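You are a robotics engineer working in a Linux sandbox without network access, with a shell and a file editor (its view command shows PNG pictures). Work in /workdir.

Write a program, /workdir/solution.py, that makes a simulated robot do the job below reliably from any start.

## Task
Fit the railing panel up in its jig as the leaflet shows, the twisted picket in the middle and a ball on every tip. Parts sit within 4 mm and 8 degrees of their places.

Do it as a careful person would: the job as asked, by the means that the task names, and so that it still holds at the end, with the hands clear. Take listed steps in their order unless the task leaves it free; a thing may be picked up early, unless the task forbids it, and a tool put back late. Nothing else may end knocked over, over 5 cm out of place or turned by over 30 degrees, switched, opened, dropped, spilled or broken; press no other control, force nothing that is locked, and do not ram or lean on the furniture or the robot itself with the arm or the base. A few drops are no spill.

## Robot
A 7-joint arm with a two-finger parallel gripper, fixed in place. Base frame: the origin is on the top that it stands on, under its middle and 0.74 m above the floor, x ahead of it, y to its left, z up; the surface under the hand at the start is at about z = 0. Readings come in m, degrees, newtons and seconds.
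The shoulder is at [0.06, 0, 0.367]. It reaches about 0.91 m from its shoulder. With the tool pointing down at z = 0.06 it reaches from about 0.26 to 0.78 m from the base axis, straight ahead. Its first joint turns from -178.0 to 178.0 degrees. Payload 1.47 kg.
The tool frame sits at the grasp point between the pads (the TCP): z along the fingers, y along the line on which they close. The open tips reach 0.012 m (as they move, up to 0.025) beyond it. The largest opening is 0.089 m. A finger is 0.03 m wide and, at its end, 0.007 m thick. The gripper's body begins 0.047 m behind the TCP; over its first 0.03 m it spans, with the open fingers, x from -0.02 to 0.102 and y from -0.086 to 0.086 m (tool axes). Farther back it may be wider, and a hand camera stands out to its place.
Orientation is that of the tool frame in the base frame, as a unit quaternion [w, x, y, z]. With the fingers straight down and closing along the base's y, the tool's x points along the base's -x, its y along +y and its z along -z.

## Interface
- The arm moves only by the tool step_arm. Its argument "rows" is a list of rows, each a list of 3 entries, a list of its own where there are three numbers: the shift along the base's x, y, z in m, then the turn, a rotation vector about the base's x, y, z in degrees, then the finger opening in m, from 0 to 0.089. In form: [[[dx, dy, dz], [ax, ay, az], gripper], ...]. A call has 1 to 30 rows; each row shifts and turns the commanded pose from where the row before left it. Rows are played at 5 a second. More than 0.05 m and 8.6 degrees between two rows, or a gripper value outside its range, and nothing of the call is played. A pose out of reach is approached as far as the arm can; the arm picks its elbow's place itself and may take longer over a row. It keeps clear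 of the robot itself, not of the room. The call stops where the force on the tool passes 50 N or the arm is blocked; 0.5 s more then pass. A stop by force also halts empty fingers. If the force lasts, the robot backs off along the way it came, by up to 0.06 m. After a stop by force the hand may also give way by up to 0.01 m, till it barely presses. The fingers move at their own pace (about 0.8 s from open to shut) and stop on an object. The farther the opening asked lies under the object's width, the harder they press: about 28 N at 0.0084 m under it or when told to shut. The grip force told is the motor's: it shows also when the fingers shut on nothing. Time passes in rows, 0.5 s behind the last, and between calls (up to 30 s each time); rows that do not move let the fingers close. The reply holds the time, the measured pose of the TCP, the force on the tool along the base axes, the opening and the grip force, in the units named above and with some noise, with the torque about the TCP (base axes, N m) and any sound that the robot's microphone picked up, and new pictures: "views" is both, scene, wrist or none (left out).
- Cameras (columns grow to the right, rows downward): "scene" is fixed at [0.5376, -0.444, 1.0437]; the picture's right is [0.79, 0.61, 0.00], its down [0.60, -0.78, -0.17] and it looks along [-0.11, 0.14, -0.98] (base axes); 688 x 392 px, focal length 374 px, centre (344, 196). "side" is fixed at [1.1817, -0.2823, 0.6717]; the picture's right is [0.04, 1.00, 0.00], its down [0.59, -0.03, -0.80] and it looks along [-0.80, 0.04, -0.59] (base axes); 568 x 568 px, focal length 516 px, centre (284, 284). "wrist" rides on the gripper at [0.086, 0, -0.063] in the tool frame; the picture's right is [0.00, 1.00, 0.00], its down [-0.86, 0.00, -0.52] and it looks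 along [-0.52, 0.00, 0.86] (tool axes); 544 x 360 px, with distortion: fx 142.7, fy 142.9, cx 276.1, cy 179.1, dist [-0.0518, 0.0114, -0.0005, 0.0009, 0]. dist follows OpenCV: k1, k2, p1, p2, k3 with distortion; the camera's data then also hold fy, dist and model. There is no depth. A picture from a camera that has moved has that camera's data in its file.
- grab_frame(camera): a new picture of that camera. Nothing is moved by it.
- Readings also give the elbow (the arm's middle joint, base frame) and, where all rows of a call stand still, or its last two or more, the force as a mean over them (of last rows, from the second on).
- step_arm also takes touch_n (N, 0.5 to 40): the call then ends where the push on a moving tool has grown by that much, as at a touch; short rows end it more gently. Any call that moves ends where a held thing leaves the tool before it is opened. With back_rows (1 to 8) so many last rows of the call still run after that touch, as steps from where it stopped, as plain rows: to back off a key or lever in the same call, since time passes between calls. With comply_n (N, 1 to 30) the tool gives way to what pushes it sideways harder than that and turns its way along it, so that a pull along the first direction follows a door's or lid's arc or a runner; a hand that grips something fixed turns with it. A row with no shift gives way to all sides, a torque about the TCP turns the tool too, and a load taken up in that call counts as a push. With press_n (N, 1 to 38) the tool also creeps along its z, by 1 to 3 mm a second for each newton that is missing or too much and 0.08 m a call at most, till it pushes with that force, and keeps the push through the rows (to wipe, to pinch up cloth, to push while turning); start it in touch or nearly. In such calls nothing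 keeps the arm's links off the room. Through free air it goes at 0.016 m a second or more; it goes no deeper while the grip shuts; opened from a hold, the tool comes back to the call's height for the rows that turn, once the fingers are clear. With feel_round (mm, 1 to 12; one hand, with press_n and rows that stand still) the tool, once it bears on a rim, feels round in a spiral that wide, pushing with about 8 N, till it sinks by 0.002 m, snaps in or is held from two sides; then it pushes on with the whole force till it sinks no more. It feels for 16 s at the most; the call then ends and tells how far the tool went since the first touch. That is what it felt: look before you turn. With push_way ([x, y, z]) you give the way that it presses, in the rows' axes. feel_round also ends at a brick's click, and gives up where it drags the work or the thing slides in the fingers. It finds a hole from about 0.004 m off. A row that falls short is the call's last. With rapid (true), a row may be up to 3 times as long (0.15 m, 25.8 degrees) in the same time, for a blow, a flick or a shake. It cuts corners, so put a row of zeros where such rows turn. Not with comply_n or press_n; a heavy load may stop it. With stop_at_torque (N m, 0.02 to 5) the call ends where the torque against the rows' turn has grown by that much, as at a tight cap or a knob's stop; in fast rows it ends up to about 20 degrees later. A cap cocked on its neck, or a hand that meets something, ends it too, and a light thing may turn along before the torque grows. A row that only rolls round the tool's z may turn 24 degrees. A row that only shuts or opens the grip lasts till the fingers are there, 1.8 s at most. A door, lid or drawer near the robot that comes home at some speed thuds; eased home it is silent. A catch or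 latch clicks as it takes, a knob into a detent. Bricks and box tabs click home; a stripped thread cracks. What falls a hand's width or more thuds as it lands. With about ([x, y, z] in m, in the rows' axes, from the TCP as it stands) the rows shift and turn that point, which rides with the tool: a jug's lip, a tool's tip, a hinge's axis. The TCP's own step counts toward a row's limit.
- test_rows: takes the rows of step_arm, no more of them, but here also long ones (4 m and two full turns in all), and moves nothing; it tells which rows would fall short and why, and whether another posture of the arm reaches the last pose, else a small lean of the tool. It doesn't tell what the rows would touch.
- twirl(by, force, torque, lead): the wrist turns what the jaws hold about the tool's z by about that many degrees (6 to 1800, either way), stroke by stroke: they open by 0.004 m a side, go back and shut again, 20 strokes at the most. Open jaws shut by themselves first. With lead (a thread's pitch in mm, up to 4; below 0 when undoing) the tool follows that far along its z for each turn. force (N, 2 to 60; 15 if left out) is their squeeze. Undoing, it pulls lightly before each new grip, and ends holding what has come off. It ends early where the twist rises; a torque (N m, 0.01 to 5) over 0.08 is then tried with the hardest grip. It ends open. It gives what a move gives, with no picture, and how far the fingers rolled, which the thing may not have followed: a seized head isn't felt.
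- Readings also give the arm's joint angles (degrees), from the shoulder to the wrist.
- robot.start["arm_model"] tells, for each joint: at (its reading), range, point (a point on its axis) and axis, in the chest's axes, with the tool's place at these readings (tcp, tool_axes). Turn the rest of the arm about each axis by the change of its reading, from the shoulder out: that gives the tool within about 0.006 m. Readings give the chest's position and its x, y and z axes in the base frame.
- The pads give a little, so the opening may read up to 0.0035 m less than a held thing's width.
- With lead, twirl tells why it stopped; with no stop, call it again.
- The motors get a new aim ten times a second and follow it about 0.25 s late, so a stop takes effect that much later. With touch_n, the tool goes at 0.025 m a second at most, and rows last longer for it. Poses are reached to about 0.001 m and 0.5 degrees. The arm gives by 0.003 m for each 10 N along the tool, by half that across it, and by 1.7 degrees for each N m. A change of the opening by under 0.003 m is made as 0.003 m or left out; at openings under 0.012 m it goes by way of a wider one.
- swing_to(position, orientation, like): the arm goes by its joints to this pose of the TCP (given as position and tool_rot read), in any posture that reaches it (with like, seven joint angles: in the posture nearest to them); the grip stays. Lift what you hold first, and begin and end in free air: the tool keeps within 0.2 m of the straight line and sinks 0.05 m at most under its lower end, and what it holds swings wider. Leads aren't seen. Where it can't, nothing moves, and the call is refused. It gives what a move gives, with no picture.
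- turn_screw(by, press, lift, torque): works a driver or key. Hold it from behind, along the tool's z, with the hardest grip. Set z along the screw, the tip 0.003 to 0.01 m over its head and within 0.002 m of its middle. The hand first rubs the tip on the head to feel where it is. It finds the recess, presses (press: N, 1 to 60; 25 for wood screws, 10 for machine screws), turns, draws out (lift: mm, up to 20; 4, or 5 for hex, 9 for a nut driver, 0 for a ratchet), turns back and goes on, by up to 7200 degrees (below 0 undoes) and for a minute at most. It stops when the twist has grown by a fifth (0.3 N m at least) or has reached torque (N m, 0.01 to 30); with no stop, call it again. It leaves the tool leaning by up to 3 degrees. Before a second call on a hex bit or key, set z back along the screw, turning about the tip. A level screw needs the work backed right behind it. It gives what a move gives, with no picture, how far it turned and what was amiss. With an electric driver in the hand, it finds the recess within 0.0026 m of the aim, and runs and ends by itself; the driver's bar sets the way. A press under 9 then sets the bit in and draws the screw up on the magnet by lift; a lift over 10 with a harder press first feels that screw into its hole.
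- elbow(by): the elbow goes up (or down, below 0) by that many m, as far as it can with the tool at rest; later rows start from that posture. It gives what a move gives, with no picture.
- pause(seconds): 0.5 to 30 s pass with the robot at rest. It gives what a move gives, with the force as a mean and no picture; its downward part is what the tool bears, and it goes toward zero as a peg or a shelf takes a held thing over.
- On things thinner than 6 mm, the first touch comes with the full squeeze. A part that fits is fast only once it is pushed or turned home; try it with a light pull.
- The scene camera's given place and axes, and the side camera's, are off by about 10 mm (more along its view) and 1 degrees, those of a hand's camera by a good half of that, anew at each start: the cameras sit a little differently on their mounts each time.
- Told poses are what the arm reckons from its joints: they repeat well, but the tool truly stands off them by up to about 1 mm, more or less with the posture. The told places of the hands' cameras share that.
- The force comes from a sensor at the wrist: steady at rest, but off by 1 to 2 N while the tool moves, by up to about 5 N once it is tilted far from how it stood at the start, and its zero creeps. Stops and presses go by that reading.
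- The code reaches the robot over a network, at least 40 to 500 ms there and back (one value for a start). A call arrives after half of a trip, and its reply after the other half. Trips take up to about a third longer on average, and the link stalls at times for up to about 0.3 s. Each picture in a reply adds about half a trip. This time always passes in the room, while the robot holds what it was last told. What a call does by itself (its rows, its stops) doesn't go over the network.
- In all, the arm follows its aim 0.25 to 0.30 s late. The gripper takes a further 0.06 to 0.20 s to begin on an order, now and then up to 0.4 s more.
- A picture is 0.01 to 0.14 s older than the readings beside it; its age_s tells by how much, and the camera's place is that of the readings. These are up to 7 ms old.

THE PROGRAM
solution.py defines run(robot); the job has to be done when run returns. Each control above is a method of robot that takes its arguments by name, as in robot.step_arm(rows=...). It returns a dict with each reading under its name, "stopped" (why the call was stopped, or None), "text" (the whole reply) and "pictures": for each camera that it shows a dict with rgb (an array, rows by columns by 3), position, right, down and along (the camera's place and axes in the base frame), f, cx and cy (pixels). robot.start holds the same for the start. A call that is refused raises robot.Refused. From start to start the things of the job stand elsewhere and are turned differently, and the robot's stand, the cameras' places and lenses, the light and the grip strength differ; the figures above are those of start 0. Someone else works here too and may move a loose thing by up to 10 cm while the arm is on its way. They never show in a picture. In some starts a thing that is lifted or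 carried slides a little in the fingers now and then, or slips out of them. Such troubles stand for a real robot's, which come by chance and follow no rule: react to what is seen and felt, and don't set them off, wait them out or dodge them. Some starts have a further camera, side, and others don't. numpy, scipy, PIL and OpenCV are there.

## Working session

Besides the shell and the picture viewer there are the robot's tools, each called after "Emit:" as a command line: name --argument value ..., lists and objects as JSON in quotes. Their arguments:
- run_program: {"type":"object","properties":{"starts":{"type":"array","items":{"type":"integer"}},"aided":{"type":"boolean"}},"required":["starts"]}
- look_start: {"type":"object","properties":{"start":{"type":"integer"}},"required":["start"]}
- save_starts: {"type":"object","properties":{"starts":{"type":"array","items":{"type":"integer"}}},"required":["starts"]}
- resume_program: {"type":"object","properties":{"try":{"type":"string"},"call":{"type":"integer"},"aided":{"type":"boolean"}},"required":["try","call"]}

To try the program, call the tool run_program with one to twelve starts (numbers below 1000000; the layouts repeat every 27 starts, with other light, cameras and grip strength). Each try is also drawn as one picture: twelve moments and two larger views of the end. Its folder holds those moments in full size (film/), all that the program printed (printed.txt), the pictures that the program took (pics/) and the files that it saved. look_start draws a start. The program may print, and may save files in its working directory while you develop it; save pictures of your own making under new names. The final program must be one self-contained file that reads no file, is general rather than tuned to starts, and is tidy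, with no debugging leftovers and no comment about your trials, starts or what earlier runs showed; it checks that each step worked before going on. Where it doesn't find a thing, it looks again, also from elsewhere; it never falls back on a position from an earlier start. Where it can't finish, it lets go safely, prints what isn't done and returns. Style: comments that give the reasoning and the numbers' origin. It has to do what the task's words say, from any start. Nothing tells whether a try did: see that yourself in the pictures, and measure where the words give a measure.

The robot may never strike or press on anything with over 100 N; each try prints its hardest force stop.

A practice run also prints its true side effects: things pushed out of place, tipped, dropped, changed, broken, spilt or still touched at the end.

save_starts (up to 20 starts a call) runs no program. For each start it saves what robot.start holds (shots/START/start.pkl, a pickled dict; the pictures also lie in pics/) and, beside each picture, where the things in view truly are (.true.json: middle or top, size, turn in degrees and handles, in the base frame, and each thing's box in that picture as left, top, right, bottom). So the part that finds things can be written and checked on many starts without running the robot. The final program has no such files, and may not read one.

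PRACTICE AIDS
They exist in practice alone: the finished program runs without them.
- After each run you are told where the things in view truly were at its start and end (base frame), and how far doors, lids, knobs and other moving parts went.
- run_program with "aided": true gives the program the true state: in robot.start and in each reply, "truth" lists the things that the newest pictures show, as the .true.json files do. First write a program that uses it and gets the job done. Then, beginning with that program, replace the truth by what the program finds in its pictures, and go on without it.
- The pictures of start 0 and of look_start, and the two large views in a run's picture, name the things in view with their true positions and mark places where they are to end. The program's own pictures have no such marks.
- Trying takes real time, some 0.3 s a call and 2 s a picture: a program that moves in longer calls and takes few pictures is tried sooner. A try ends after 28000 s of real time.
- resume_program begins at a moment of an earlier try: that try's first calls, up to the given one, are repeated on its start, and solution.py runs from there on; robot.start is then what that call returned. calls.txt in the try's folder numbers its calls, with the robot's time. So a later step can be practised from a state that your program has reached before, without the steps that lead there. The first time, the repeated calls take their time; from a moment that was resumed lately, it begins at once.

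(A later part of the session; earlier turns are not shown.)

Emit:
run_program --starts '[216,217,218,219,220,221]'

```text
start 216: the program ran to its end; ended at 884 s after 434 calls; force stops 0; side effects: none; picture: runs/046_start216/film.png
truly, at the start (base frame, m): punched tube rail middle [0.418, -0.363, 0.01], turned -4.0 degrees; punched flat rail middle [0.392, -0.468, 0.013], turned -5.0 degrees; end post middle [0.17, -0.374, 0.098], turned 0.0 degrees; end post middle [0.17, -0.324, 0.098], turned 0.0 degrees; plain picket middle [0.17, -0.274, 0.094], turned 0.0 degrees; twisted picket middle [0.17, -0.224, 0.094], turned 0.0 degrees; plain picket middle [0.17, -0.174, 0.094], turned 0.0 degrees; cast picket shoe middle [0.666, -0.453, 0.012], turned -28.0 degrees; cast picket shoe middle [0.735, -0.341, 0.012], turned -26.0 degrees; large ball finial middle [0.668, -0.294, 0.026], turned 10.0 degrees; small ball finial middle [0.598, -0.151, 0.02], turned 35.0 degrees; small ball finial middle [0.684, -0.233, 0.02], turned 11.0 degrees; small ball finial middle [0.711, -0.182, 0.02], turned 14.0 degrees; large ball finial middle [0.605, -0.422, 0.026], turned 6.0 degrees
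truly, at the end (base frame, m): punched tube rail middle [0.43, -0.264, 0.018], turned 0.0 degrees; punched flat rail middle [0.43, -0.264, 0.172], turned 0.0 degrees; end post middle [0.3, -0.264, 0.098], turned 3.0 degrees; end post middle [0.56, -0.265, 0.098], turned 3.0 degrees; plain picket middle [0.495, -0.264, 0.098], turned 2.0 degrees; twisted picket middle [0.43, -0.264, 0.098], turned 2.0 degrees; plain picket middle [0.365, -0.264, 0.098], turned 2.0 degrees; cast picket shoe middle [0.365, -0.264, 0.04], turned -88.0 degrees; cast picket shoe middle [0.495, -0.264, 0.04], turned -89.0 degrees; large ball finial middle [0.3, -0.264, 0.202], turned -87.0 degrees; small ball finial middle [0.366, -0.264, 0.196], turned -89.0 degrees; small ball finial middle [0.43, -0.265, 0.196], turned -88.0 degrees; small ball finial middle [0.496, -0.264, 0.196], turned -89.0 degrees; large ball finial middle [0.56, -0.265, 0.202], turned -88.0 degrees
Trying again: the small ball is not where it was
The panel is fitted up.

start 217: the program ran to its end; ended at 1561 s after 709 calls; force stops 0; side effects: none; picture: runs/046_start217/film.png
truly, at the start (base frame, m): punched tube rail middle [0.413, -0.355, 0.01], turned -6.0 degrees; punched flat rail middle [0.429, -0.447, 0.016], turned 2.0 degrees; end post middle [0.17, -0.374, 0.098], turned 0.0 degrees; end post middle [0.17, -0.324, 0.098], turned 0.0 degrees; plain picket middle [0.17, -0.274, 0.094], turned 0.0 degrees; twisted picket middle [0.17, -0.224, 0.094], turned 0.0 degrees; plain picket middle [0.17, -0.174, 0.094], turned 0.0 degrees; cast picket shoe middle [0.607, -0.374, 0.012], turned -21.0 degrees; cast picket shoe middle [0.724, -0.396, 0.012], turned -39.0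 degrees; large ball finial middle [0.666, -0.296, 0.026], turned 1.0 degrees; small ball finial middle [0.572, -0.169, 0.02], turned 23.0 degrees; small ball finial middle [0.779, -0.263, 0.02], turned 13.0 degrees; small ball finial middle [0.736, -0.178, 0.02], turned 20.0 degrees; large ball finial middle [0.718, -0.292, 0.026], turned 1.0 degrees; leaflet middle [0.49, 0.003, 0.133], turned -6.0 degrees
truly, at the end (base frame, m): punched tube rail middle [0.43, -0.264, 0.018], turned 0.0 degrees; punched flat rail middle [0.43, -0.264, 0.172], turned 0.0 degrees; end post middle [0.3, -0.264, 0.098], turned 3.0 degrees; end post middle [0.56, -0.264, 0.098], turned 3.0 degrees; plain picket middle [0.495, -0.264, 0.098], turned 2.0 degrees; twisted picket middle [0.43, -0.264, 0.098], turned 3.0 degrees; plain picket middle [0.365, -0.264, 0.098], turned 2.0 degrees; cast picket shoe middle [0.365, -0.264, 0.04], turned -179.0 degrees; cast picket shoe middle [0.495, -0.264, 0.04], turned -89.0 degrees; large ball finial middle [0.3, -0.264, 0.202], turned -88.0 degrees; small ball finial middle [0.365, -0.265, 0.196], turned -88.0 degrees; small ball finial middle [0.43, -0.264, 0.196], turned 92.0 degrees; small ball finial middle [0.495, -0.264, 0.196], turned -88.0 degrees; large ball finial middle [0.56, -0.264, 0.202], turned -88.0 degrees; leaflet middle [0.49, 0.004, 0.133], turned -6.0 degrees
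Trying again: stopped in row 1: the held thing left the tool; the commanded pose is now the measured one
Trying again: the jaws closed to 29 mm, which is no small ball
Trying again: the small ball rests otherwise than it seemed
Trying again: stopped in row 6: the held thing left the tool; the commanded pose is now the measured one
The panel is fitted up.

start 218: the program ran to its end; ended at 929 s after 428 calls; force stops 0; side effects: none; picture: runs/046_start218/film.png
truly, at the start (base frame, m): punched tube rail middle [0.435, -0.349, 0.01], turned 4.0 degrees; punched flat rail middle [0.465, -0.486, 0.004], turned -2.0 degrees; end post middle [0.17, -0.374, 0.098], turned 0.0 degrees; end post middle [0.17, -0.324, 0.098], turned 0.0 degrees; plain picket middle [0.17, -0.274, 0.094], turned 0.0 degrees; twisted picket middle [0.17, -0.224, 0.094], turned 0.0 degrees; plain picket middle [0.17, -0.174, 0.094], turned 0.0 degrees; cast picket shoe middle [0.636, -0.373, 0.012], turned 22.0 degrees; cast picket shoe middle [0.724, -0.399, 0.012], turned -6.0 degrees; large ball finial middle [0.587, -0.172, 0.026], turned -11.0 degrees; small ball finial middle [0.652, -0.165, 0.02], turned 7.0 degrees; small ball finial middle [0.769, -0.282, 0.02], turned 24.0 degrees; small ball finial middle [0.704, -0.251, 0.02], turned -1.0 degrees; large ball finial middle [0.698, -0.315, 0.026], turned -15.0 degrees; leaflet middle [0.509, -0.005, 0.133], turned 0.0 degrees
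truly, at the end (base frame, m): punched tube rail middle [0.43, -0.264, 0.018], turned 0.0 degrees; punched flat rail middle [0.43, -0.264, 0.172], turned 0.0 degrees; end post middle [0.3, -0.265, 0.098], turned 3.0 degrees; end post middle [0.56, -0.264, 0.098], turned 3.0 degrees; plain picket middle [0.495, -0.264, 0.098], turned 2.0 degrees; twisted picket middle [0.43, -0.264, 0.098], turned 2.0 degrees; plain picket middle [0.365, -0.264, 0.098], turned 2.0 degrees; cast picket shoe middle [0.365, -0.264, 0.04], turned -88.0 degrees; cast picket shoe middle [0.495, -0.264, 0.04], turned -87.0 degrees; large ball finial middle [0.3, -0.265, 0.202], turned -88.0 degrees; small ball finial middle [0.431, -0.265, 0.196], turned -88.0 degrees; small ball finial middle [0.365, -0.265, 0.196], turned -88.0 degrees; small ball finial middle [0.495, -0.264, 0.196], turned -88.0 degrees; large ball finial middle [0.56, -0.264, 0.202], turned -88.0 degrees; leaflet middle [0.509, -0.005, 0.133], turned 0.0 degrees
The panel is fitted up.

start 219: the program ran to its end; ended at 1406 s after 634 calls; force stops 0; side effects: none; picture: runs/046_start219/film.png
truly, at the start (base frame, m): punched tube rail middle [0.386, -0.377, 0.01], turned -3.0 degrees; punched flat rail middle [0.346, -0.471, 0.011], turned -4.0 degrees; end post middle [0.17, -0.374, 0.098], turned 0.0 degrees; end post middle [0.17, -0.324, 0.098], turned 0.0 degrees; plain picket middle [0.17, -0.274, 0.094], turned 0.0 degrees; twisted picket middle [0.17, -0.224, 0.094], turned 0.0 degrees; plain picket middle [0.17, -0.174, 0.094], turned 0.0 degrees; cast picket shoe middle [0.572, -0.409, 0.012], turned 3.0 degrees; cast picket shoe middle [0.631, -0.461, 0.012], turned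 8.0 degrees; large ball finial middle [0.674, -0.305, 0.026], turned 9.0 degrees; small ball finial middle [0.563, -0.114, 0.02], turned -14.0 degrees; small ball finial middle [0.752, -0.193, 0.02], turned 7.0 degrees; small ball finial middle [0.616, -0.169, 0.02], turned -17.0 degrees; large ball finial middle [0.747, -0.302, 0.026], turned 0.0 degrees; leaflet middle [0.556, 0.103, 0.133], turned 10.0 degrees
truly, at the end (base frame, m): punched tube rail middle [0.43, -0.264, 0.018], turned 0.0 degrees; punched flat rail middle [0.43, -0.264, 0.172], turned 180.0 degrees; end post middle [0.3, -0.264, 0.098], turned 3.0 degrees; end post middle [0.56, -0.265, 0.098], turned 3.0 degrees; plain picket middle [0.495, -0.264, 0.098], turned 2.0 degrees; twisted picket middle [0.43, -0.264, 0.098], turned 2.0 degrees; plain picket middle [0.365, -0.264, 0.098], turned 2.0 degrees; cast picket shoe middle [0.495, -0.264, 0.04], turned -89.0 degrees; cast picket shoe middle [0.365, -0.264, 0.04], turned -90.0 degrees; large ball finial middle [0.56, -0.265, 0.202], turned -88.0 degrees; small ball finial middle [0.43, -0.265, 0.196], turned -88.0 degrees; small ball finial middle [0.495, -0.265, 0.196], turned -88.0 degrees; small ball finial middle [0.365, -0.264, 0.196], turned -88.0 degrees; large ball finial middle [0.3, -0.264, 0.202], turned -87.0 degrees
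Trying again: the tube rail is not where it was
Trying again: stopped in row 4: the held thing left the tool; the commanded pose is now the measured one
Trying again: stopped in row 6: the held thing left the tool; the commanded pose is now the measured one
Trying again: stopped in row 5: the held thing left the tool; the commanded pose is now the measured one
The panel is fitted up.

start 220: the program ran to its end; ended at 757 s after 399 calls; force stops 0; side effects: none; picture: runs/046_start220/film.png
truly, at the start (base frame, m): punched tube rail middle [0.452, -0.367, 0.01], turned 3.0 degrees; punched flat rail middle [0.465, -0.454, 0.016], turned -4.0 degrees; end post middle [0.17, -0.374, 0.098], turned 0.0 degrees; end post middle [0.17, -0.324, 0.098], turned 0.0 degrees; plain picket middle [0.17, -0.274, 0.094], turned 0.0 degrees; twisted picket middle [0.17, -0.224, 0.094], turned 0.0 degrees; plain picket middle [0.17, -0.174, 0.094], turned 0.0 degrees; cast picket shoe middle [0.678, -0.385, 0.012], turned 32.0 degrees; cast picket shoe middle [0.657, -0.447, 0.012], turned 0.0 degrees; large ball finial middle [0.649, -0.294, 0.026], turned 7.0 degrees; small ball finial middle [0.706, -0.317, 0.02], turned -27.0 degrees; small ball finial middle [0.773, -0.239, 0.02], turned -12.0 degrees; small ball finial middle [0.672, -0.19, 0.02], turned -24.0 degrees; large ball finial middle [0.772, -0.179, 0.026], turned 1.0 degrees
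truly, at the end (base frame, m): punched tube rail middle [0.43, -0.264, 0.018], turned 0.0 degrees; punched flat rail middle [0.43, -0.264, 0.172], turned 0.0 degrees; end post middle [0.3, -0.264, 0.098], turned 3.0 degrees; end post middle [0.56, -0.264, 0.098], turned 1.0 degrees; plain picket middle [0.495, -0.264, 0.098], turned 3.0 degrees; twisted picket middle [0.43, -0.264, 0.098], turned 0.0 degrees; plain picket middle [0.365, -0.264, 0.098], turned 3.0 degrees; cast picket shoe middle [0.495, -0.264, 0.04], turned -90.0 degrees; cast picket shoe middle [0.365, -0.264, 0.04], turned -87.0 degrees; large ball finial middle [0.3, -0.265, 0.202], turned -89.0 degrees; small ball finial middle [0.43, -0.264, 0.196], turned -92.0 degrees; small ball finial middle [0.495, -0.264, 0.196], turned -87.0 degrees; small ball finial middle [0.365, -0.265, 0.196], turned -88.0 degrees; large ball finial middle [0.56, -0.265, 0.202], turned -89.0 degrees; leaflet middle [0.437, 0.001, 0.133], turned -19.0 degrees
The panel is fitted up.

start 221: the program ran to its end; ended at 922 s after 442 calls; force stops 0; side effects: none; picture: runs/046_start221/film.png
truly, at the start (base frame, m): punched tube rail middle [0.41, -0.357, 0.01], turned -1.0 degrees; punched flat rail middle [0.39, -0.48, 0.004], turned 2.0 degrees; end post middle [0.17, -0.374, 0.098], turned 0.0 degrees; end post middle [0.17, -0.324, 0.098], turned 0.0 degrees; plain picket middle [0.17, -0.274, 0.094], turned 0.0 degrees; twisted picket middle [0.17, -0.224, 0.094], turned 0.0 degrees; plain picket middle [0.17, -0.174, 0.094], turned 0.0 degrees; cast picket shoe middle [0.662, -0.37, 0.012], turned -13.0 degrees; cast picket shoe middle [0.786, -0.294, 0.012], turned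 -26.0 degrees; large ball finial middle [0.606, -0.371, 0.026], turned -1.0 degrees; small ball finial middle [0.668, -0.116, 0.02], turned -1.0 degrees; small ball finial middle [0.677, -0.301, 0.02], turned -2.0 degrees; small ball finial middle [0.625, -0.062, 0.02], turned -5.0 degrees; large ball finial middle [0.655, -0.423, 0.026], turned 1.0 degrees; leaflet middle [0.435, 0.088, 0.133], turned 7.0 degrees
truly, at the end (base frame, m): punched tube rail middle [0.43, -0.264, 0.018], turned 0.0 degrees; punched flat rail middle [0.43, -0.264, 0.172], turned 0.0 degrees; end post middle [0.3, -0.264, 0.098], turned 2.0 degrees; end post middle [0.56, -0.264, 0.098], turned 1.0 degrees; plain picket middle [0.495, -0.264, 0.098], turned 2.0 degrees; twisted picket middle [0.43, -0.264, 0.098], turned 1.0 degrees; plain picket middle [0.365, -0.264, 0.098], turned 1.0 degrees; cast picket shoe middle [0.365, -0.264, 0.04], turned -178.0 degrees; cast picket shoe middle [0.495, -0.264, 0.04], turned -89.0 degrees; large ball finial middle [0.3, -0.265, 0.202], turned -88.0 degrees; small ball finial middle [0.43, -0.265, 0.196], turned -88.0 degrees; small ball finial middle [0.495, -0.264, 0.196], turned 2.0 degrees; small ball finial middle [0.365, -0.265, 0.196], turned -88.0 degrees; large ball finial middle [0.56, -0.265, 0.202], turned -87.0 degrees; leaflet middle [0.435, 0.088, 0.133], turned 7.0 degrees
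The panel is fitted up.
```

View /workdir/runs/046_start219/film.png

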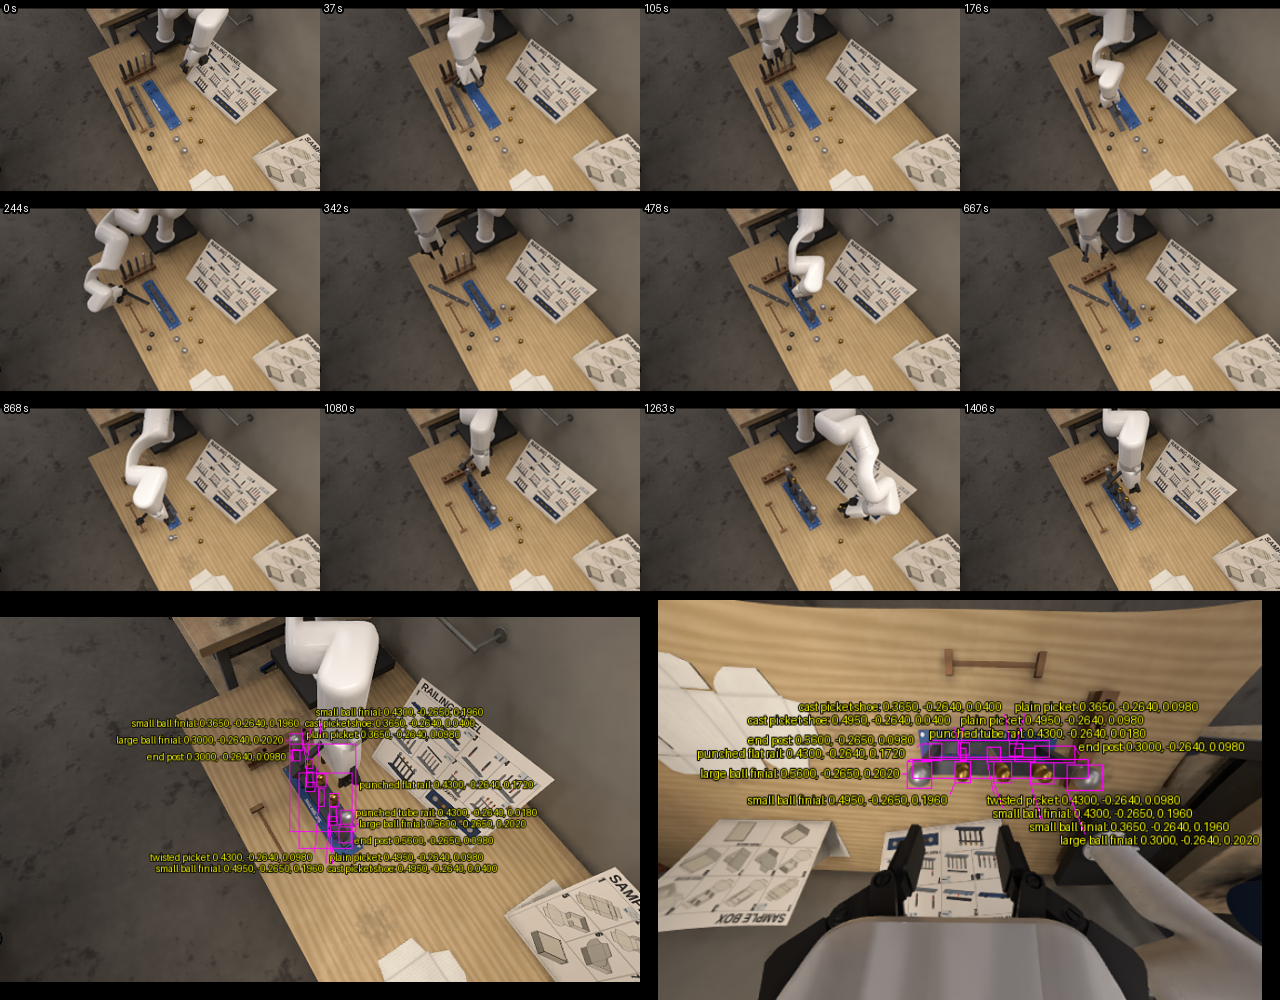

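Emit:
run_program --starts '[222,223,224,225,226,227]'

```text
start 222: the program ran to its end; ended at 772 s after 402 calls; force stops 0; side effects: none; picture: runs/047_start222/film.png
truly, at the start (base frame, m): punched tube rail middle [0.406, -0.363, 0.01], turned -9.0 degrees; punched flat rail middle [0.305, -0.431, 0.015], turned 0.0 degrees; end post middle [0.17, -0.374, 0.098], turned 0.0 degrees; end post middle [0.17, -0.324, 0.098], turned 0.0 degrees; plain picket middle [0.17, -0.274, 0.094], turned 0.0 degrees; twisted picket middle [0.17, -0.224, 0.094], turned 0.0 degrees; plain picket middle [0.17, -0.174, 0.094], turned 0.0 degrees; cast picket shoe middle [0.682, -0.427, 0.012], turned -31.0 degrees; cast picket shoe middle [0.736, -0.406, 0.012], turned -16.0 degrees; large ball finial middle [0.664, -0.323, 0.026], turned -5.0 degrees; small ball finial middle [0.602, -0.187, 0.02], turned -2.0 degrees; small ball finial middle [0.767, -0.244, 0.02], turned -2.0 degrees; small ball finial middle [0.582, -0.118, 0.02], turned 33.0 degrees; large ball finial middle [0.725, -0.319, 0.026], turned -3.0 degrees
truly, at the end (base frame, m): punched tube rail middle [0.43, -0.264, 0.018], turned 0.0 degrees; punched flat rail middle [0.43, -0.264, 0.172], turned 0.0 degrees; end post middle [0.3, -0.264, 0.098], turned 2.0 degrees; end post middle [0.56, -0.264, 0.098], turned 3.0 degrees; plain picket middle [0.495, -0.264, 0.098], turned 2.0 degrees; twisted picket middle [0.43, -0.264, 0.098], turned 2.0 degrees; plain picket middle [0.365, -0.264, 0.098], turned 2.0 degrees; cast picket shoe middle [0.365, -0.264, 0.04], turned -88.0 degrees; cast picket shoe middle [0.495, -0.264, 0.04], turned -88.0 degrees; large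 ball finial middle [0.3, -0.264, 0.202], turned -87.0 degrees; small ball finial middle [0.431, -0.264, 0.196], turned -87.0 degrees; small ball finial middle [0.496, -0.264, 0.196], turned -88.0 degrees; small ball finial middle [0.366, -0.264, 0.196], turned -88.0 degrees; large ball finial middle [0.56, -0.264, 0.202], turned -88.0 degrees; leaflet middle [0.561, 0.069, 0.133], turned 7.0 degrees
The panel is fitted up.

start 223: the program ran to its end; ended at 973 s after 501 calls; force stops 0; side effects: none; picture: runs/047_start223/film.png
truly, at the start (base frame, m): punched tube rail middle [0.385, -0.352, 0.01], turned -9.0 degrees; punched flat rail middle [0.512, -0.455, 0.016], turned 0.0 degrees; end post middle [0.17, -0.374, 0.098], turned 0.0 degrees; end post middle [0.17, -0.324, 0.098], turned 0.0 degrees; plain picket middle [0.17, -0.274, 0.094], turned 0.0 degrees; twisted picket middle [0.17, -0.224, 0.094], turned 0.0 degrees; plain picket middle [0.17, -0.174, 0.094], turned 0.0 degrees; cast picket shoe middle [0.578, -0.387, 0.012], turned -5.0 degrees; cast picket shoe middle [0.646, -0.235, 0.012], turned 17.0 degrees; large ball finial middle [0.664, -0.288, 0.026], turned 2.0 degrees; small ball finial middle [0.601, -0.336, 0.02], turned -10.0 degrees; small ball finial middle [0.761, -0.152, 0.02], turned 16.0 degrees; small ball finial middle [0.66, -0.182, 0.02], turned 37.0 degrees; large ball finial middle [0.762, -0.296, 0.026], turned -35.0 degrees; leaflet middle [0.442, 0.011, 0.133], turned -9.0 degrees
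truly, at the end (base frame, m): punched tube rail middle [0.43, -0.264, 0.018], turned 0.0 degrees; punched flat rail middle [0.43, -0.264, 0.172], turned 0.0 degrees; end post middle [0.3, -0.264, 0.098], turned 2.0 degrees; end post middle [0.56, -0.264, 0.098], turned 2.0 degrees; plain picket middle [0.495, -0.264, 0.098], turned 2.0 degrees; twisted picket middle [0.43, -0.264, 0.098], turned 2.0 degrees; plain picket middle [0.365, -0.264, 0.098], turned 1.0 degrees; cast picket shoe middle [0.365, -0.264, 0.04], turned -89.0 degrees; cast picket shoe middle [0.495, -0.264, 0.04], turned -89.0 degrees; large ball finial middle [0.56, -0.264, 0.202], turned -89.0 degrees; small ball finial middle [0.366, -0.265, 0.196], turned -90.0 degrees; small ball finial middle [0.495, -0.264, 0.196], turned -88.0 degrees; small ball finial middle [0.43, -0.265, 0.196], turned -88.0 degrees; large ball finial middle [0.3, -0.264, 0.202], turned -87.0 degrees; leaflet middle [0.442, 0.011, 0.133], turned -9.0 degrees
Trying again: the large ball is not where it was
The panel is fitted up.

start 224: the program ran to its end; ended at 1301 s after 625 calls; force stops 0; side effects: none; picture: runs/047_start224/film.png
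truly, at the start (base frame, m): punched tube rail middle [0.437, -0.367, 0.01], turned -3.0 degrees; punched flat rail middle [0.434, -0.43, 0.016], turned -2.0 degrees; end post middle [0.17, -0.374, 0.098], turned 0.0 degrees; end post middle [0.17, -0.324, 0.098], turned 0.0 degrees; plain picket middle [0.17, -0.274, 0.094], turned 0.0 degrees; twisted picket middle [0.17, -0.224, 0.094], turned 0.0 degrees; plain picket middle [0.17, -0.174, 0.094], turned 0.0 degrees; cast picket shoe middle [0.672, -0.363, 0.012], turned -1.0 degrees; cast picket shoe middle [0.64, -0.452, 0.012], turned 30.0 degrees; large ball finial middle [0.665, -0.306, 0.026], turned -21.0 degrees; small ball finial middle [0.602, -0.172, 0.02], turned -9.0 degrees; small ball finial middle [0.646, -0.223, 0.02], turned 33.0 degrees; small ball finial middle [0.713, -0.209, 0.02], turned -6.0 degrees; large ball finial middle [0.736, -0.293, 0.026], turned 27.0 degrees; leaflet middle [0.566, 0.022, 0.133], turned 18.0 degrees
truly, at the end (base frame, m): punched tube rail middle [0.43, -0.264, 0.018], turned 0.0 degrees; punched flat rail middle [0.43, -0.264, 0.172], turned 0.0 degrees; end post middle [0.56, -0.264, 0.098], turned 3.0 degrees; end post middle [0.3, -0.264, 0.098], turned 92.0 degrees; plain picket middle [0.495, -0.264, 0.098], turned 2.0 degrees; twisted picket middle [0.43, -0.264, 0.098], turned 2.0 degrees; plain picket middle [0.365, -0.264, 0.098], turned 3.0 degrees; cast picket shoe middle [0.495, -0.264, 0.04], turned -90.0 degrees; cast picket shoe middle [0.365, -0.264, 0.04], turned 1.0 degrees; large ball finial middle [0.301, -0.265, 0.202], turned -89.0 degrees; small ball finial middle [0.366, -0.265, 0.196], turned -87.0 degrees; small ball finial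 middle [0.431, -0.265, 0.196], turned 2.0 degrees; small ball finial middle [0.496, -0.264, 0.196], turned -88.0 degrees; large ball finial middle [0.56, -0.265, 0.202], turned 2.0 degrees; leaflet middle [0.566, 0.022, 0.133], turned 18.0 degrees
Trying again: the held thing left the tool; the commanded pose is now the measured one
Trying again: stopped in row 4: the held thing left the tool; the commanded pose is now the measured one
Trying again: the large ball is not where it was
Trying again: the held thing left the tool; the commanded pose is now the measured one
The panel is fitted up.

start 225: the program ran to its end; ended at 992 s after 545 calls; force stops 0; side effects: none; picture: runs/047_start225/film.png
truly, at the start (base frame, m): punched tube rail middle [0.393, -0.36, 0.01], turned -2.0 degrees; punched flat rail middle [0.505, -0.462, 0.015], turned 10.0 degrees; end post middle [0.17, -0.374, 0.098], turned 0.0 degrees; end post middle [0.17, -0.324, 0.098], turned 0.0 degrees; plain picket middle [0.17, -0.274, 0.094], turned 0.0 degrees; twisted picket middle [0.17, -0.224, 0.094], turned 0.0 degrees; plain picket middle [0.17, -0.174, 0.094], turned 0.0 degrees; cast picket shoe middle [0.589, -0.344, 0.012], turned 2.0 degrees; cast picket shoe middle [0.741, -0.372, 0.012], turned -11.0 degrees; large ball finial middle [0.667, -0.302, 0.026], turned -14.0 degrees; small ball finial middle [0.632, -0.153, 0.02], turned 22.0 degrees; small ball finial middle [0.678, -0.222, 0.02], turned 27.0 degrees; small ball finial middle [0.702, -0.086, 0.02], turned -4.0 degrees; large ball finial middle [0.775, -0.3, 0.026], turned -12.0 degrees; leaflet middle [0.468, 0.104, 0.133], turned -20.0 degrees
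truly, at the end (base frame, m): punched tube rail middle [0.43, -0.264, 0.018], turned 0.0 degrees; punched flat rail middle [0.43, -0.264, 0.172], turned 0.0 degrees; end post middle [0.3, -0.264, 0.098], turned -87.0 degrees; end post middle [0.56, -0.264, 0.098], turned 3.0 degrees; plain picket middle [0.495, -0.264, 0.098], turned 1.0 degrees; twisted picket middle [0.43, -0.264, 0.098], turned 3.0 degrees; plain picket middle [0.365, -0.264, 0.098], turned 2.0 degrees; cast picket shoe middle [0.495, -0.264, 0.04], turned -87.0 degrees; cast picket shoe middle [0.365, -0.264, 0.04], turned -88.0 degrees; large ball finial middle [0.56, -0.264, 0.202], turned -88.0 degrees; small ball finial middle [0.365, -0.264, 0.196], turned -88.0 degrees; small ball finial middle [0.495, -0.264, 0.196], turned -89.0 degrees; small ball finial middle [0.43, -0.264, 0.196], turned -88.0 degrees; large ball finial middle [0.3, -0.264, 0.202], turned -88.0 degrees
Trying again: stopped in row 2: the held thing left the tool; the commanded pose is now the measured one
Trying again: the shoe is not where it was
The panel is fitted up.

start 226: the program ran to its end; ended at 1481 s after 729 calls; force stops 0; side effects: none; picture: runs/047_start226/film.png
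truly, at the start (base frame, m): punched tube rail middle [0.427, -0.347, 0.01], turned -4.0 degrees; punched flat rail middle [0.472, -0.422, 0.016], turned -4.0 degrees; end post middle [0.17, -0.374, 0.098], turned 0.0 degrees; end post middle [0.17, -0.324, 0.098], turned 0.0 degrees; plain picket middle [0.17, -0.274, 0.094], turned 0.0 degrees; twisted picket middle [0.17, -0.224, 0.094], turned 0.0 degrees; plain picket middle [0.17, -0.174, 0.094], turned 0.0 degrees; cast picket shoe middle [0.673, -0.384, 0.012], turned 0.0 degrees; cast picket shoe middle [0.742, -0.401, 0.012], turned -34.0 degrees; large ball finial middle [0.678, -0.294, 0.026], turned 1.0 degrees; small ball finial middle [0.655, -0.213, 0.02], turned 0.0 degrees; small ball finial middle [0.752, -0.178, 0.02], turned -19.0 degrees; small ball finial middle [0.679, -0.137, 0.02], turned 0.0 degrees; large ball finial middle [0.761, -0.315, 0.026], turned -19.0 degrees; leaflet middle [0.421, -0.033, 0.133], turned 13.0 degrees
truly, at the end (base frame, m): punched tube rail middle [0.43, -0.264, 0.018], turned 0.0 degrees; punched flat rail middle [0.43, -0.264, 0.172], turned 0.0 degrees; end post middle [0.3, -0.264, 0.098], turned 3.0 degrees; end post middle [0.56, -0.264, 0.098], turned 3.0 degrees; plain picket middle [0.495, -0.264, 0.098], turned 2.0 degrees; twisted picket middle [0.43, -0.264, 0.098], turned 2.0 degrees; plain picket middle [0.365, -0.264, 0.098], turned 2.0 degrees; cast picket shoe middle [0.365, -0.264, 0.04], turned -87.0 degrees; cast picket shoe middle [0.495, -0.264, 0.04], turned -87.0 degrees; large ball finial middle [0.56, -0.264, 0.202], turned -86.0 degrees; small ball finial middle [0.365, -0.264, 0.196], turned -88.0 degrees; small ball finial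 middle [0.495, -0.264, 0.196], turned -89.0 degrees; small ball finial middle [0.43, -0.264, 0.196], turned -178.0 degrees; large ball finial middle [0.3, -0.264, 0.202], turned -89.0 degrees; leaflet middle [0.42, -0.03, 0.133], turned 14.0 degrees
Trying again: stopped in row 6: the held thing left the tool; the commanded pose is now the measured one
Trying again: stopped in row 4: the held thing left the tool; the commanded pose is now the measured one
Trying again: stopped in row 5: the held thing left the tool; the commanded pose is now the measured one
Trying again: stopped in row 4: the held thing left the tool; the commanded pose is now the measured one
The panel is fitted up.

start 227: the program ran to its end; ended at 1024 s after 490 calls; force stops 0; side effects: none; picture: runs/047_start227/film.png
truly, at the start (base frame, m): punched tube rail middle [0.402, -0.363, 0.01], turned 0.0 degrees; punched flat rail middle [0.387, -0.45, 0.013], turned -17.0 degrees; end post middle [0.17, -0.374, 0.098], turned 0.0 degrees; end post middle [0.17, -0.324, 0.098], turned 0.0 degrees; plain picket middle [0.17, -0.274, 0.094], turned 0.0 degrees; twisted picket middle [0.17, -0.224, 0.094], turned 0.0 degrees; plain picket middle [0.17, -0.174, 0.094], turned 0.0 degrees; cast picket shoe middle [0.674, -0.386, 0.012], turned -26.0 degrees; cast picket shoe middle [0.791, -0.336, 0.012], turned -2.0 degrees; large ball finial middle [0.593, -0.413, 0.026], turned -26.0 degrees; small ball finial middle [0.582, -0.119, 0.02], turned 30.0 degrees; small ball finial middle [0.647, -0.259, 0.02], turned -9.0 degrees; small ball finial middle [0.747, -0.172, 0.02], turned 29.0 degrees; large ball finial middle [0.726, -0.304, 0.026], turned 3.0 degrees
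truly, at the end (base frame, m): punched tube rail middle [0.43, -0.264, 0.018], turned 0.0 degrees; punched flat rail middle [0.43, -0.264, 0.172], turned 0.0 degrees; end post middle [0.3, -0.264, 0.098], turned 2.0 degrees; end post middle [0.56, -0.264, 0.098], turned 3.0 degrees; plain picket middle [0.495, -0.264, 0.098], turned 2.0 degrees; twisted picket middle [0.43, -0.264, 0.098], turned 2.0 degrees; plain picket middle [0.365, -0.264, 0.098], turned 3.0 degrees; cast picket shoe middle [0.365, -0.264, 0.04], turned -88.0 degrees; cast picket shoe middle [0.495, -0.264, 0.04], turned 1.0 degrees; large ball finial middle [0.3, -0.264, 0.202], turned -88.0 degrees; small ball finial middle [0.43, -0.264, 0.196], turned -88.0 degrees; small ball finial middle [0.365, -0.264, 0.196], turned 2.0 degrees; small ball finial middle [0.496, -0.264, 0.196], turned -88.0 degrees; large ball finial middle [0.56, -0.264, 0.202], turned -87.0 degrees
Trying again: stopped in row 4: the held thing left the tool; the commanded pose is now the measured one
The panel is fitted up.
```

View /workdir/runs/047_start226/film.png

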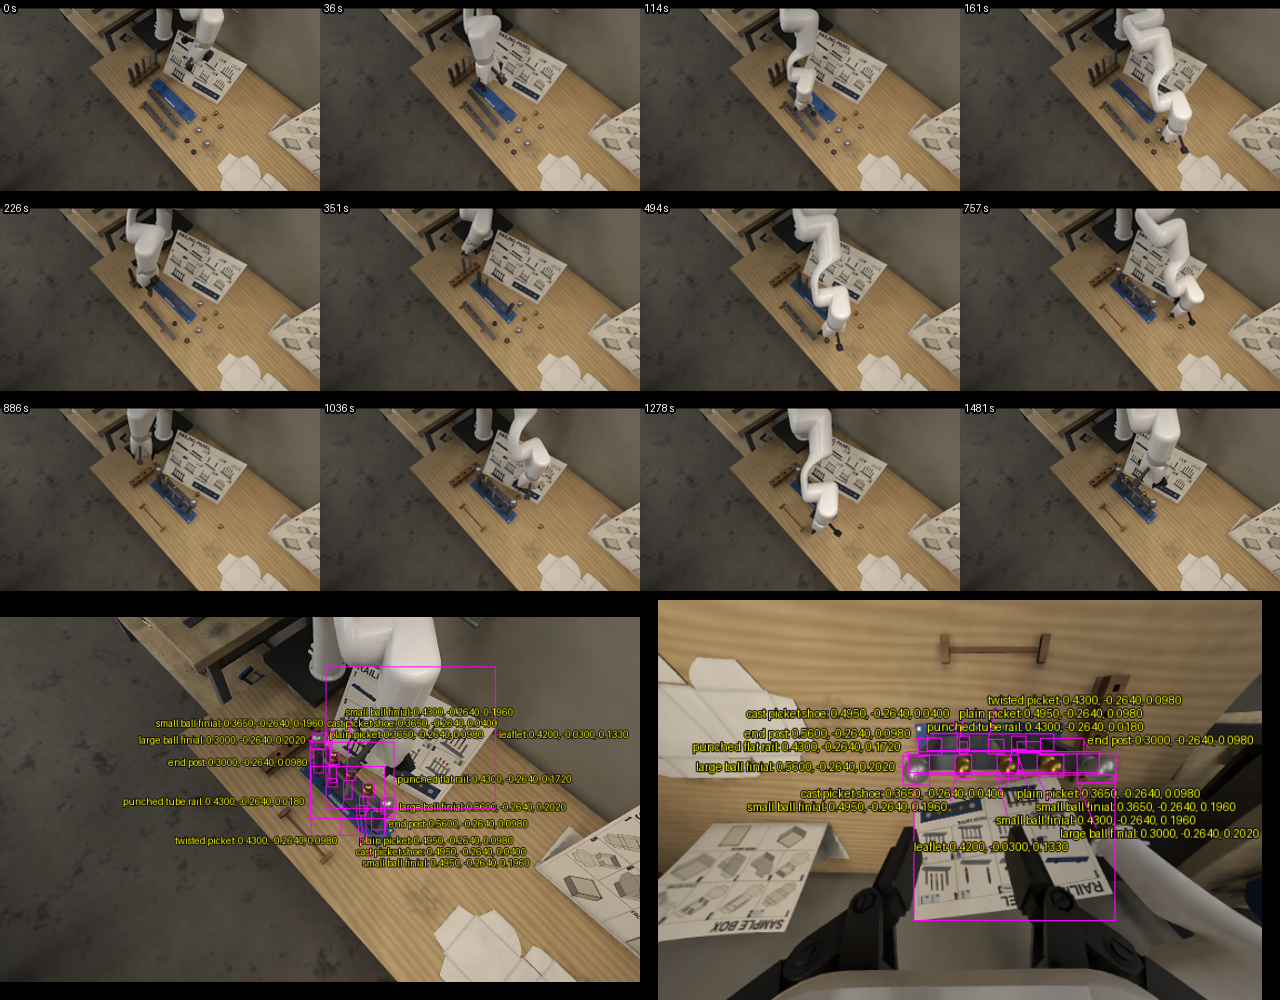

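```bash
cd /workdir; ls runs/047_start226 runs/047_start226/film; head -5 runs/047_start226/calls.txt | cut -c1-300; ls runs/047_start226/pics | wc -l; ls runs/047_start226/pics | head; cat dev/t58.py | head -40
```

```text
runs/047_start226:
calls.txt
film
film.png
pics
printed.txt
solution.py

runs/047_start226/film:
00_0s.png
01_36s.png
02_114s.png
03_161s.png
04_226s.png
05_351s.png
06_494s.png
07_757s.png
08_886s.png
09_1036s.png
10_1278s.png
11_1481s.png
1 1.5 s step_arm
2 5.5 s swing_to
3 6.7 s step_arm
4 8.9 s swing_to
5 10.1 s step_arm
384
000_scene.json
000_scene.png
000_side.json
000_side.png
000_wrist.json
000_wrist.png
004_wrist.json
004_wrist.png
006_wrist.json
006_wrist.png
# replay the surveys of a final-build run from its saved pictures: t58 run lastcall
from lib import *
import json
class Rb:
    start=pickle.load(open('/workdir/shots/0/start.pkl','rb'))
ps=lambda p:'%s y%.0f l%.0f'%(np.round(p.p*1000).astype(int),(heading(p.R[:,1])-90)%360,np.degrees(np.arcsin(p.R[2,0]))) if p else None
def d(t): return '%s%s%s %.2f' % (t.kind.name[:5], np.round(t.middle * 1000).astype(int), '' if t.upright else '(z%.2f h%.0f)' % (t.pose.R[2, 2],heading(t.axis)), t.score)
run=sys.argv[1]; fs=sorted(glob.glob(f'/workdir/runs/{run}/pics/*_wrist.json'),key=lambda f:int(f.split('/')[-1].split('_')[0])); num=[int(f.split('/')[-1].split('_')[0]) for f in fs]
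J=Job(Rb); eye=J.eye
def mk(i):
    p=json.load(open(fs[i])); p['rgb']=cv2.imread(fs[i][:-5]+'.png')[...,::-1].copy(); return View(eye,p,(told_pose(p)@eye.told.inv()).p,.089)
k=int(num[0]==0); v=mk(k); J.jig=blue_plates(v)[0][1]; vs=[mk(i) for i in range(k+1,k+6)]; eye.wood=wood_colour(vs[0],J.jig); J.jig,s=calibrate(vs,J.jig); J.jig_views=vs; print(J.jig.p,s)
J.arm.rise=lambda *a:None; J.look_from=lambda *a:[mk(i) for i in range(k+6,k+14)]; J.look_round(); print('; '.join(map(d,J.loose)))
last=max(i for i,n in enumerate(num) if n<int(sys.argv[2])); J.fitted=set(STEPS[:int(sys.argv[3])]); print(num[last-7:last+1])
J.look_from=lambda *a:[mk(i) for i in range(last-7,last+1)]; J.look_round(); print('; '.join(map(d,J.loose)))
S=J.survey; h=S.heights(J.panel(J.fitted)+J.loose); B=np.dstack([np.clip(np.sqrt(J.clutter/.05),0,1)*255]*3).astype(np.uint8); B[h>0]=(200,80,0); cv2.imwrite('/tmp/a.png',cv2.resize(B[::-1],None,fx=1.6,fy=1.6))
class Done(Exception): pass
rail=[t for t in J.loose if t.kind is FLAT][0]; c,p=J.choose_grip(rail); J.loose.remove(rail); print('grip %.0f'%c,ps(p))
for shift,lean,f in product((-.03,0,.03),(0,28),(turned_on_edge,lambda x:x)):
    pose=top_grip(rail,hand(heading(rail.axis),lean)).moved(shift*rail.axis)
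    J.held=f(squared(Thing(FLAT,pose.inv()@rail.pose))); J.arm.aim=pose.moved(.04*EZ); J.arm.width=.008 if f is turned_on_edge else .024
    def cruise(g): raise Done(ps(g))
    J.cruise=cruise; t0=time.time()
    try: J.set_down()
    except (Done,Mishap) as e: print('   ',shift,lean,f.__name__,e,'%.0fs'%(time.time()-t0),flush=True)
```

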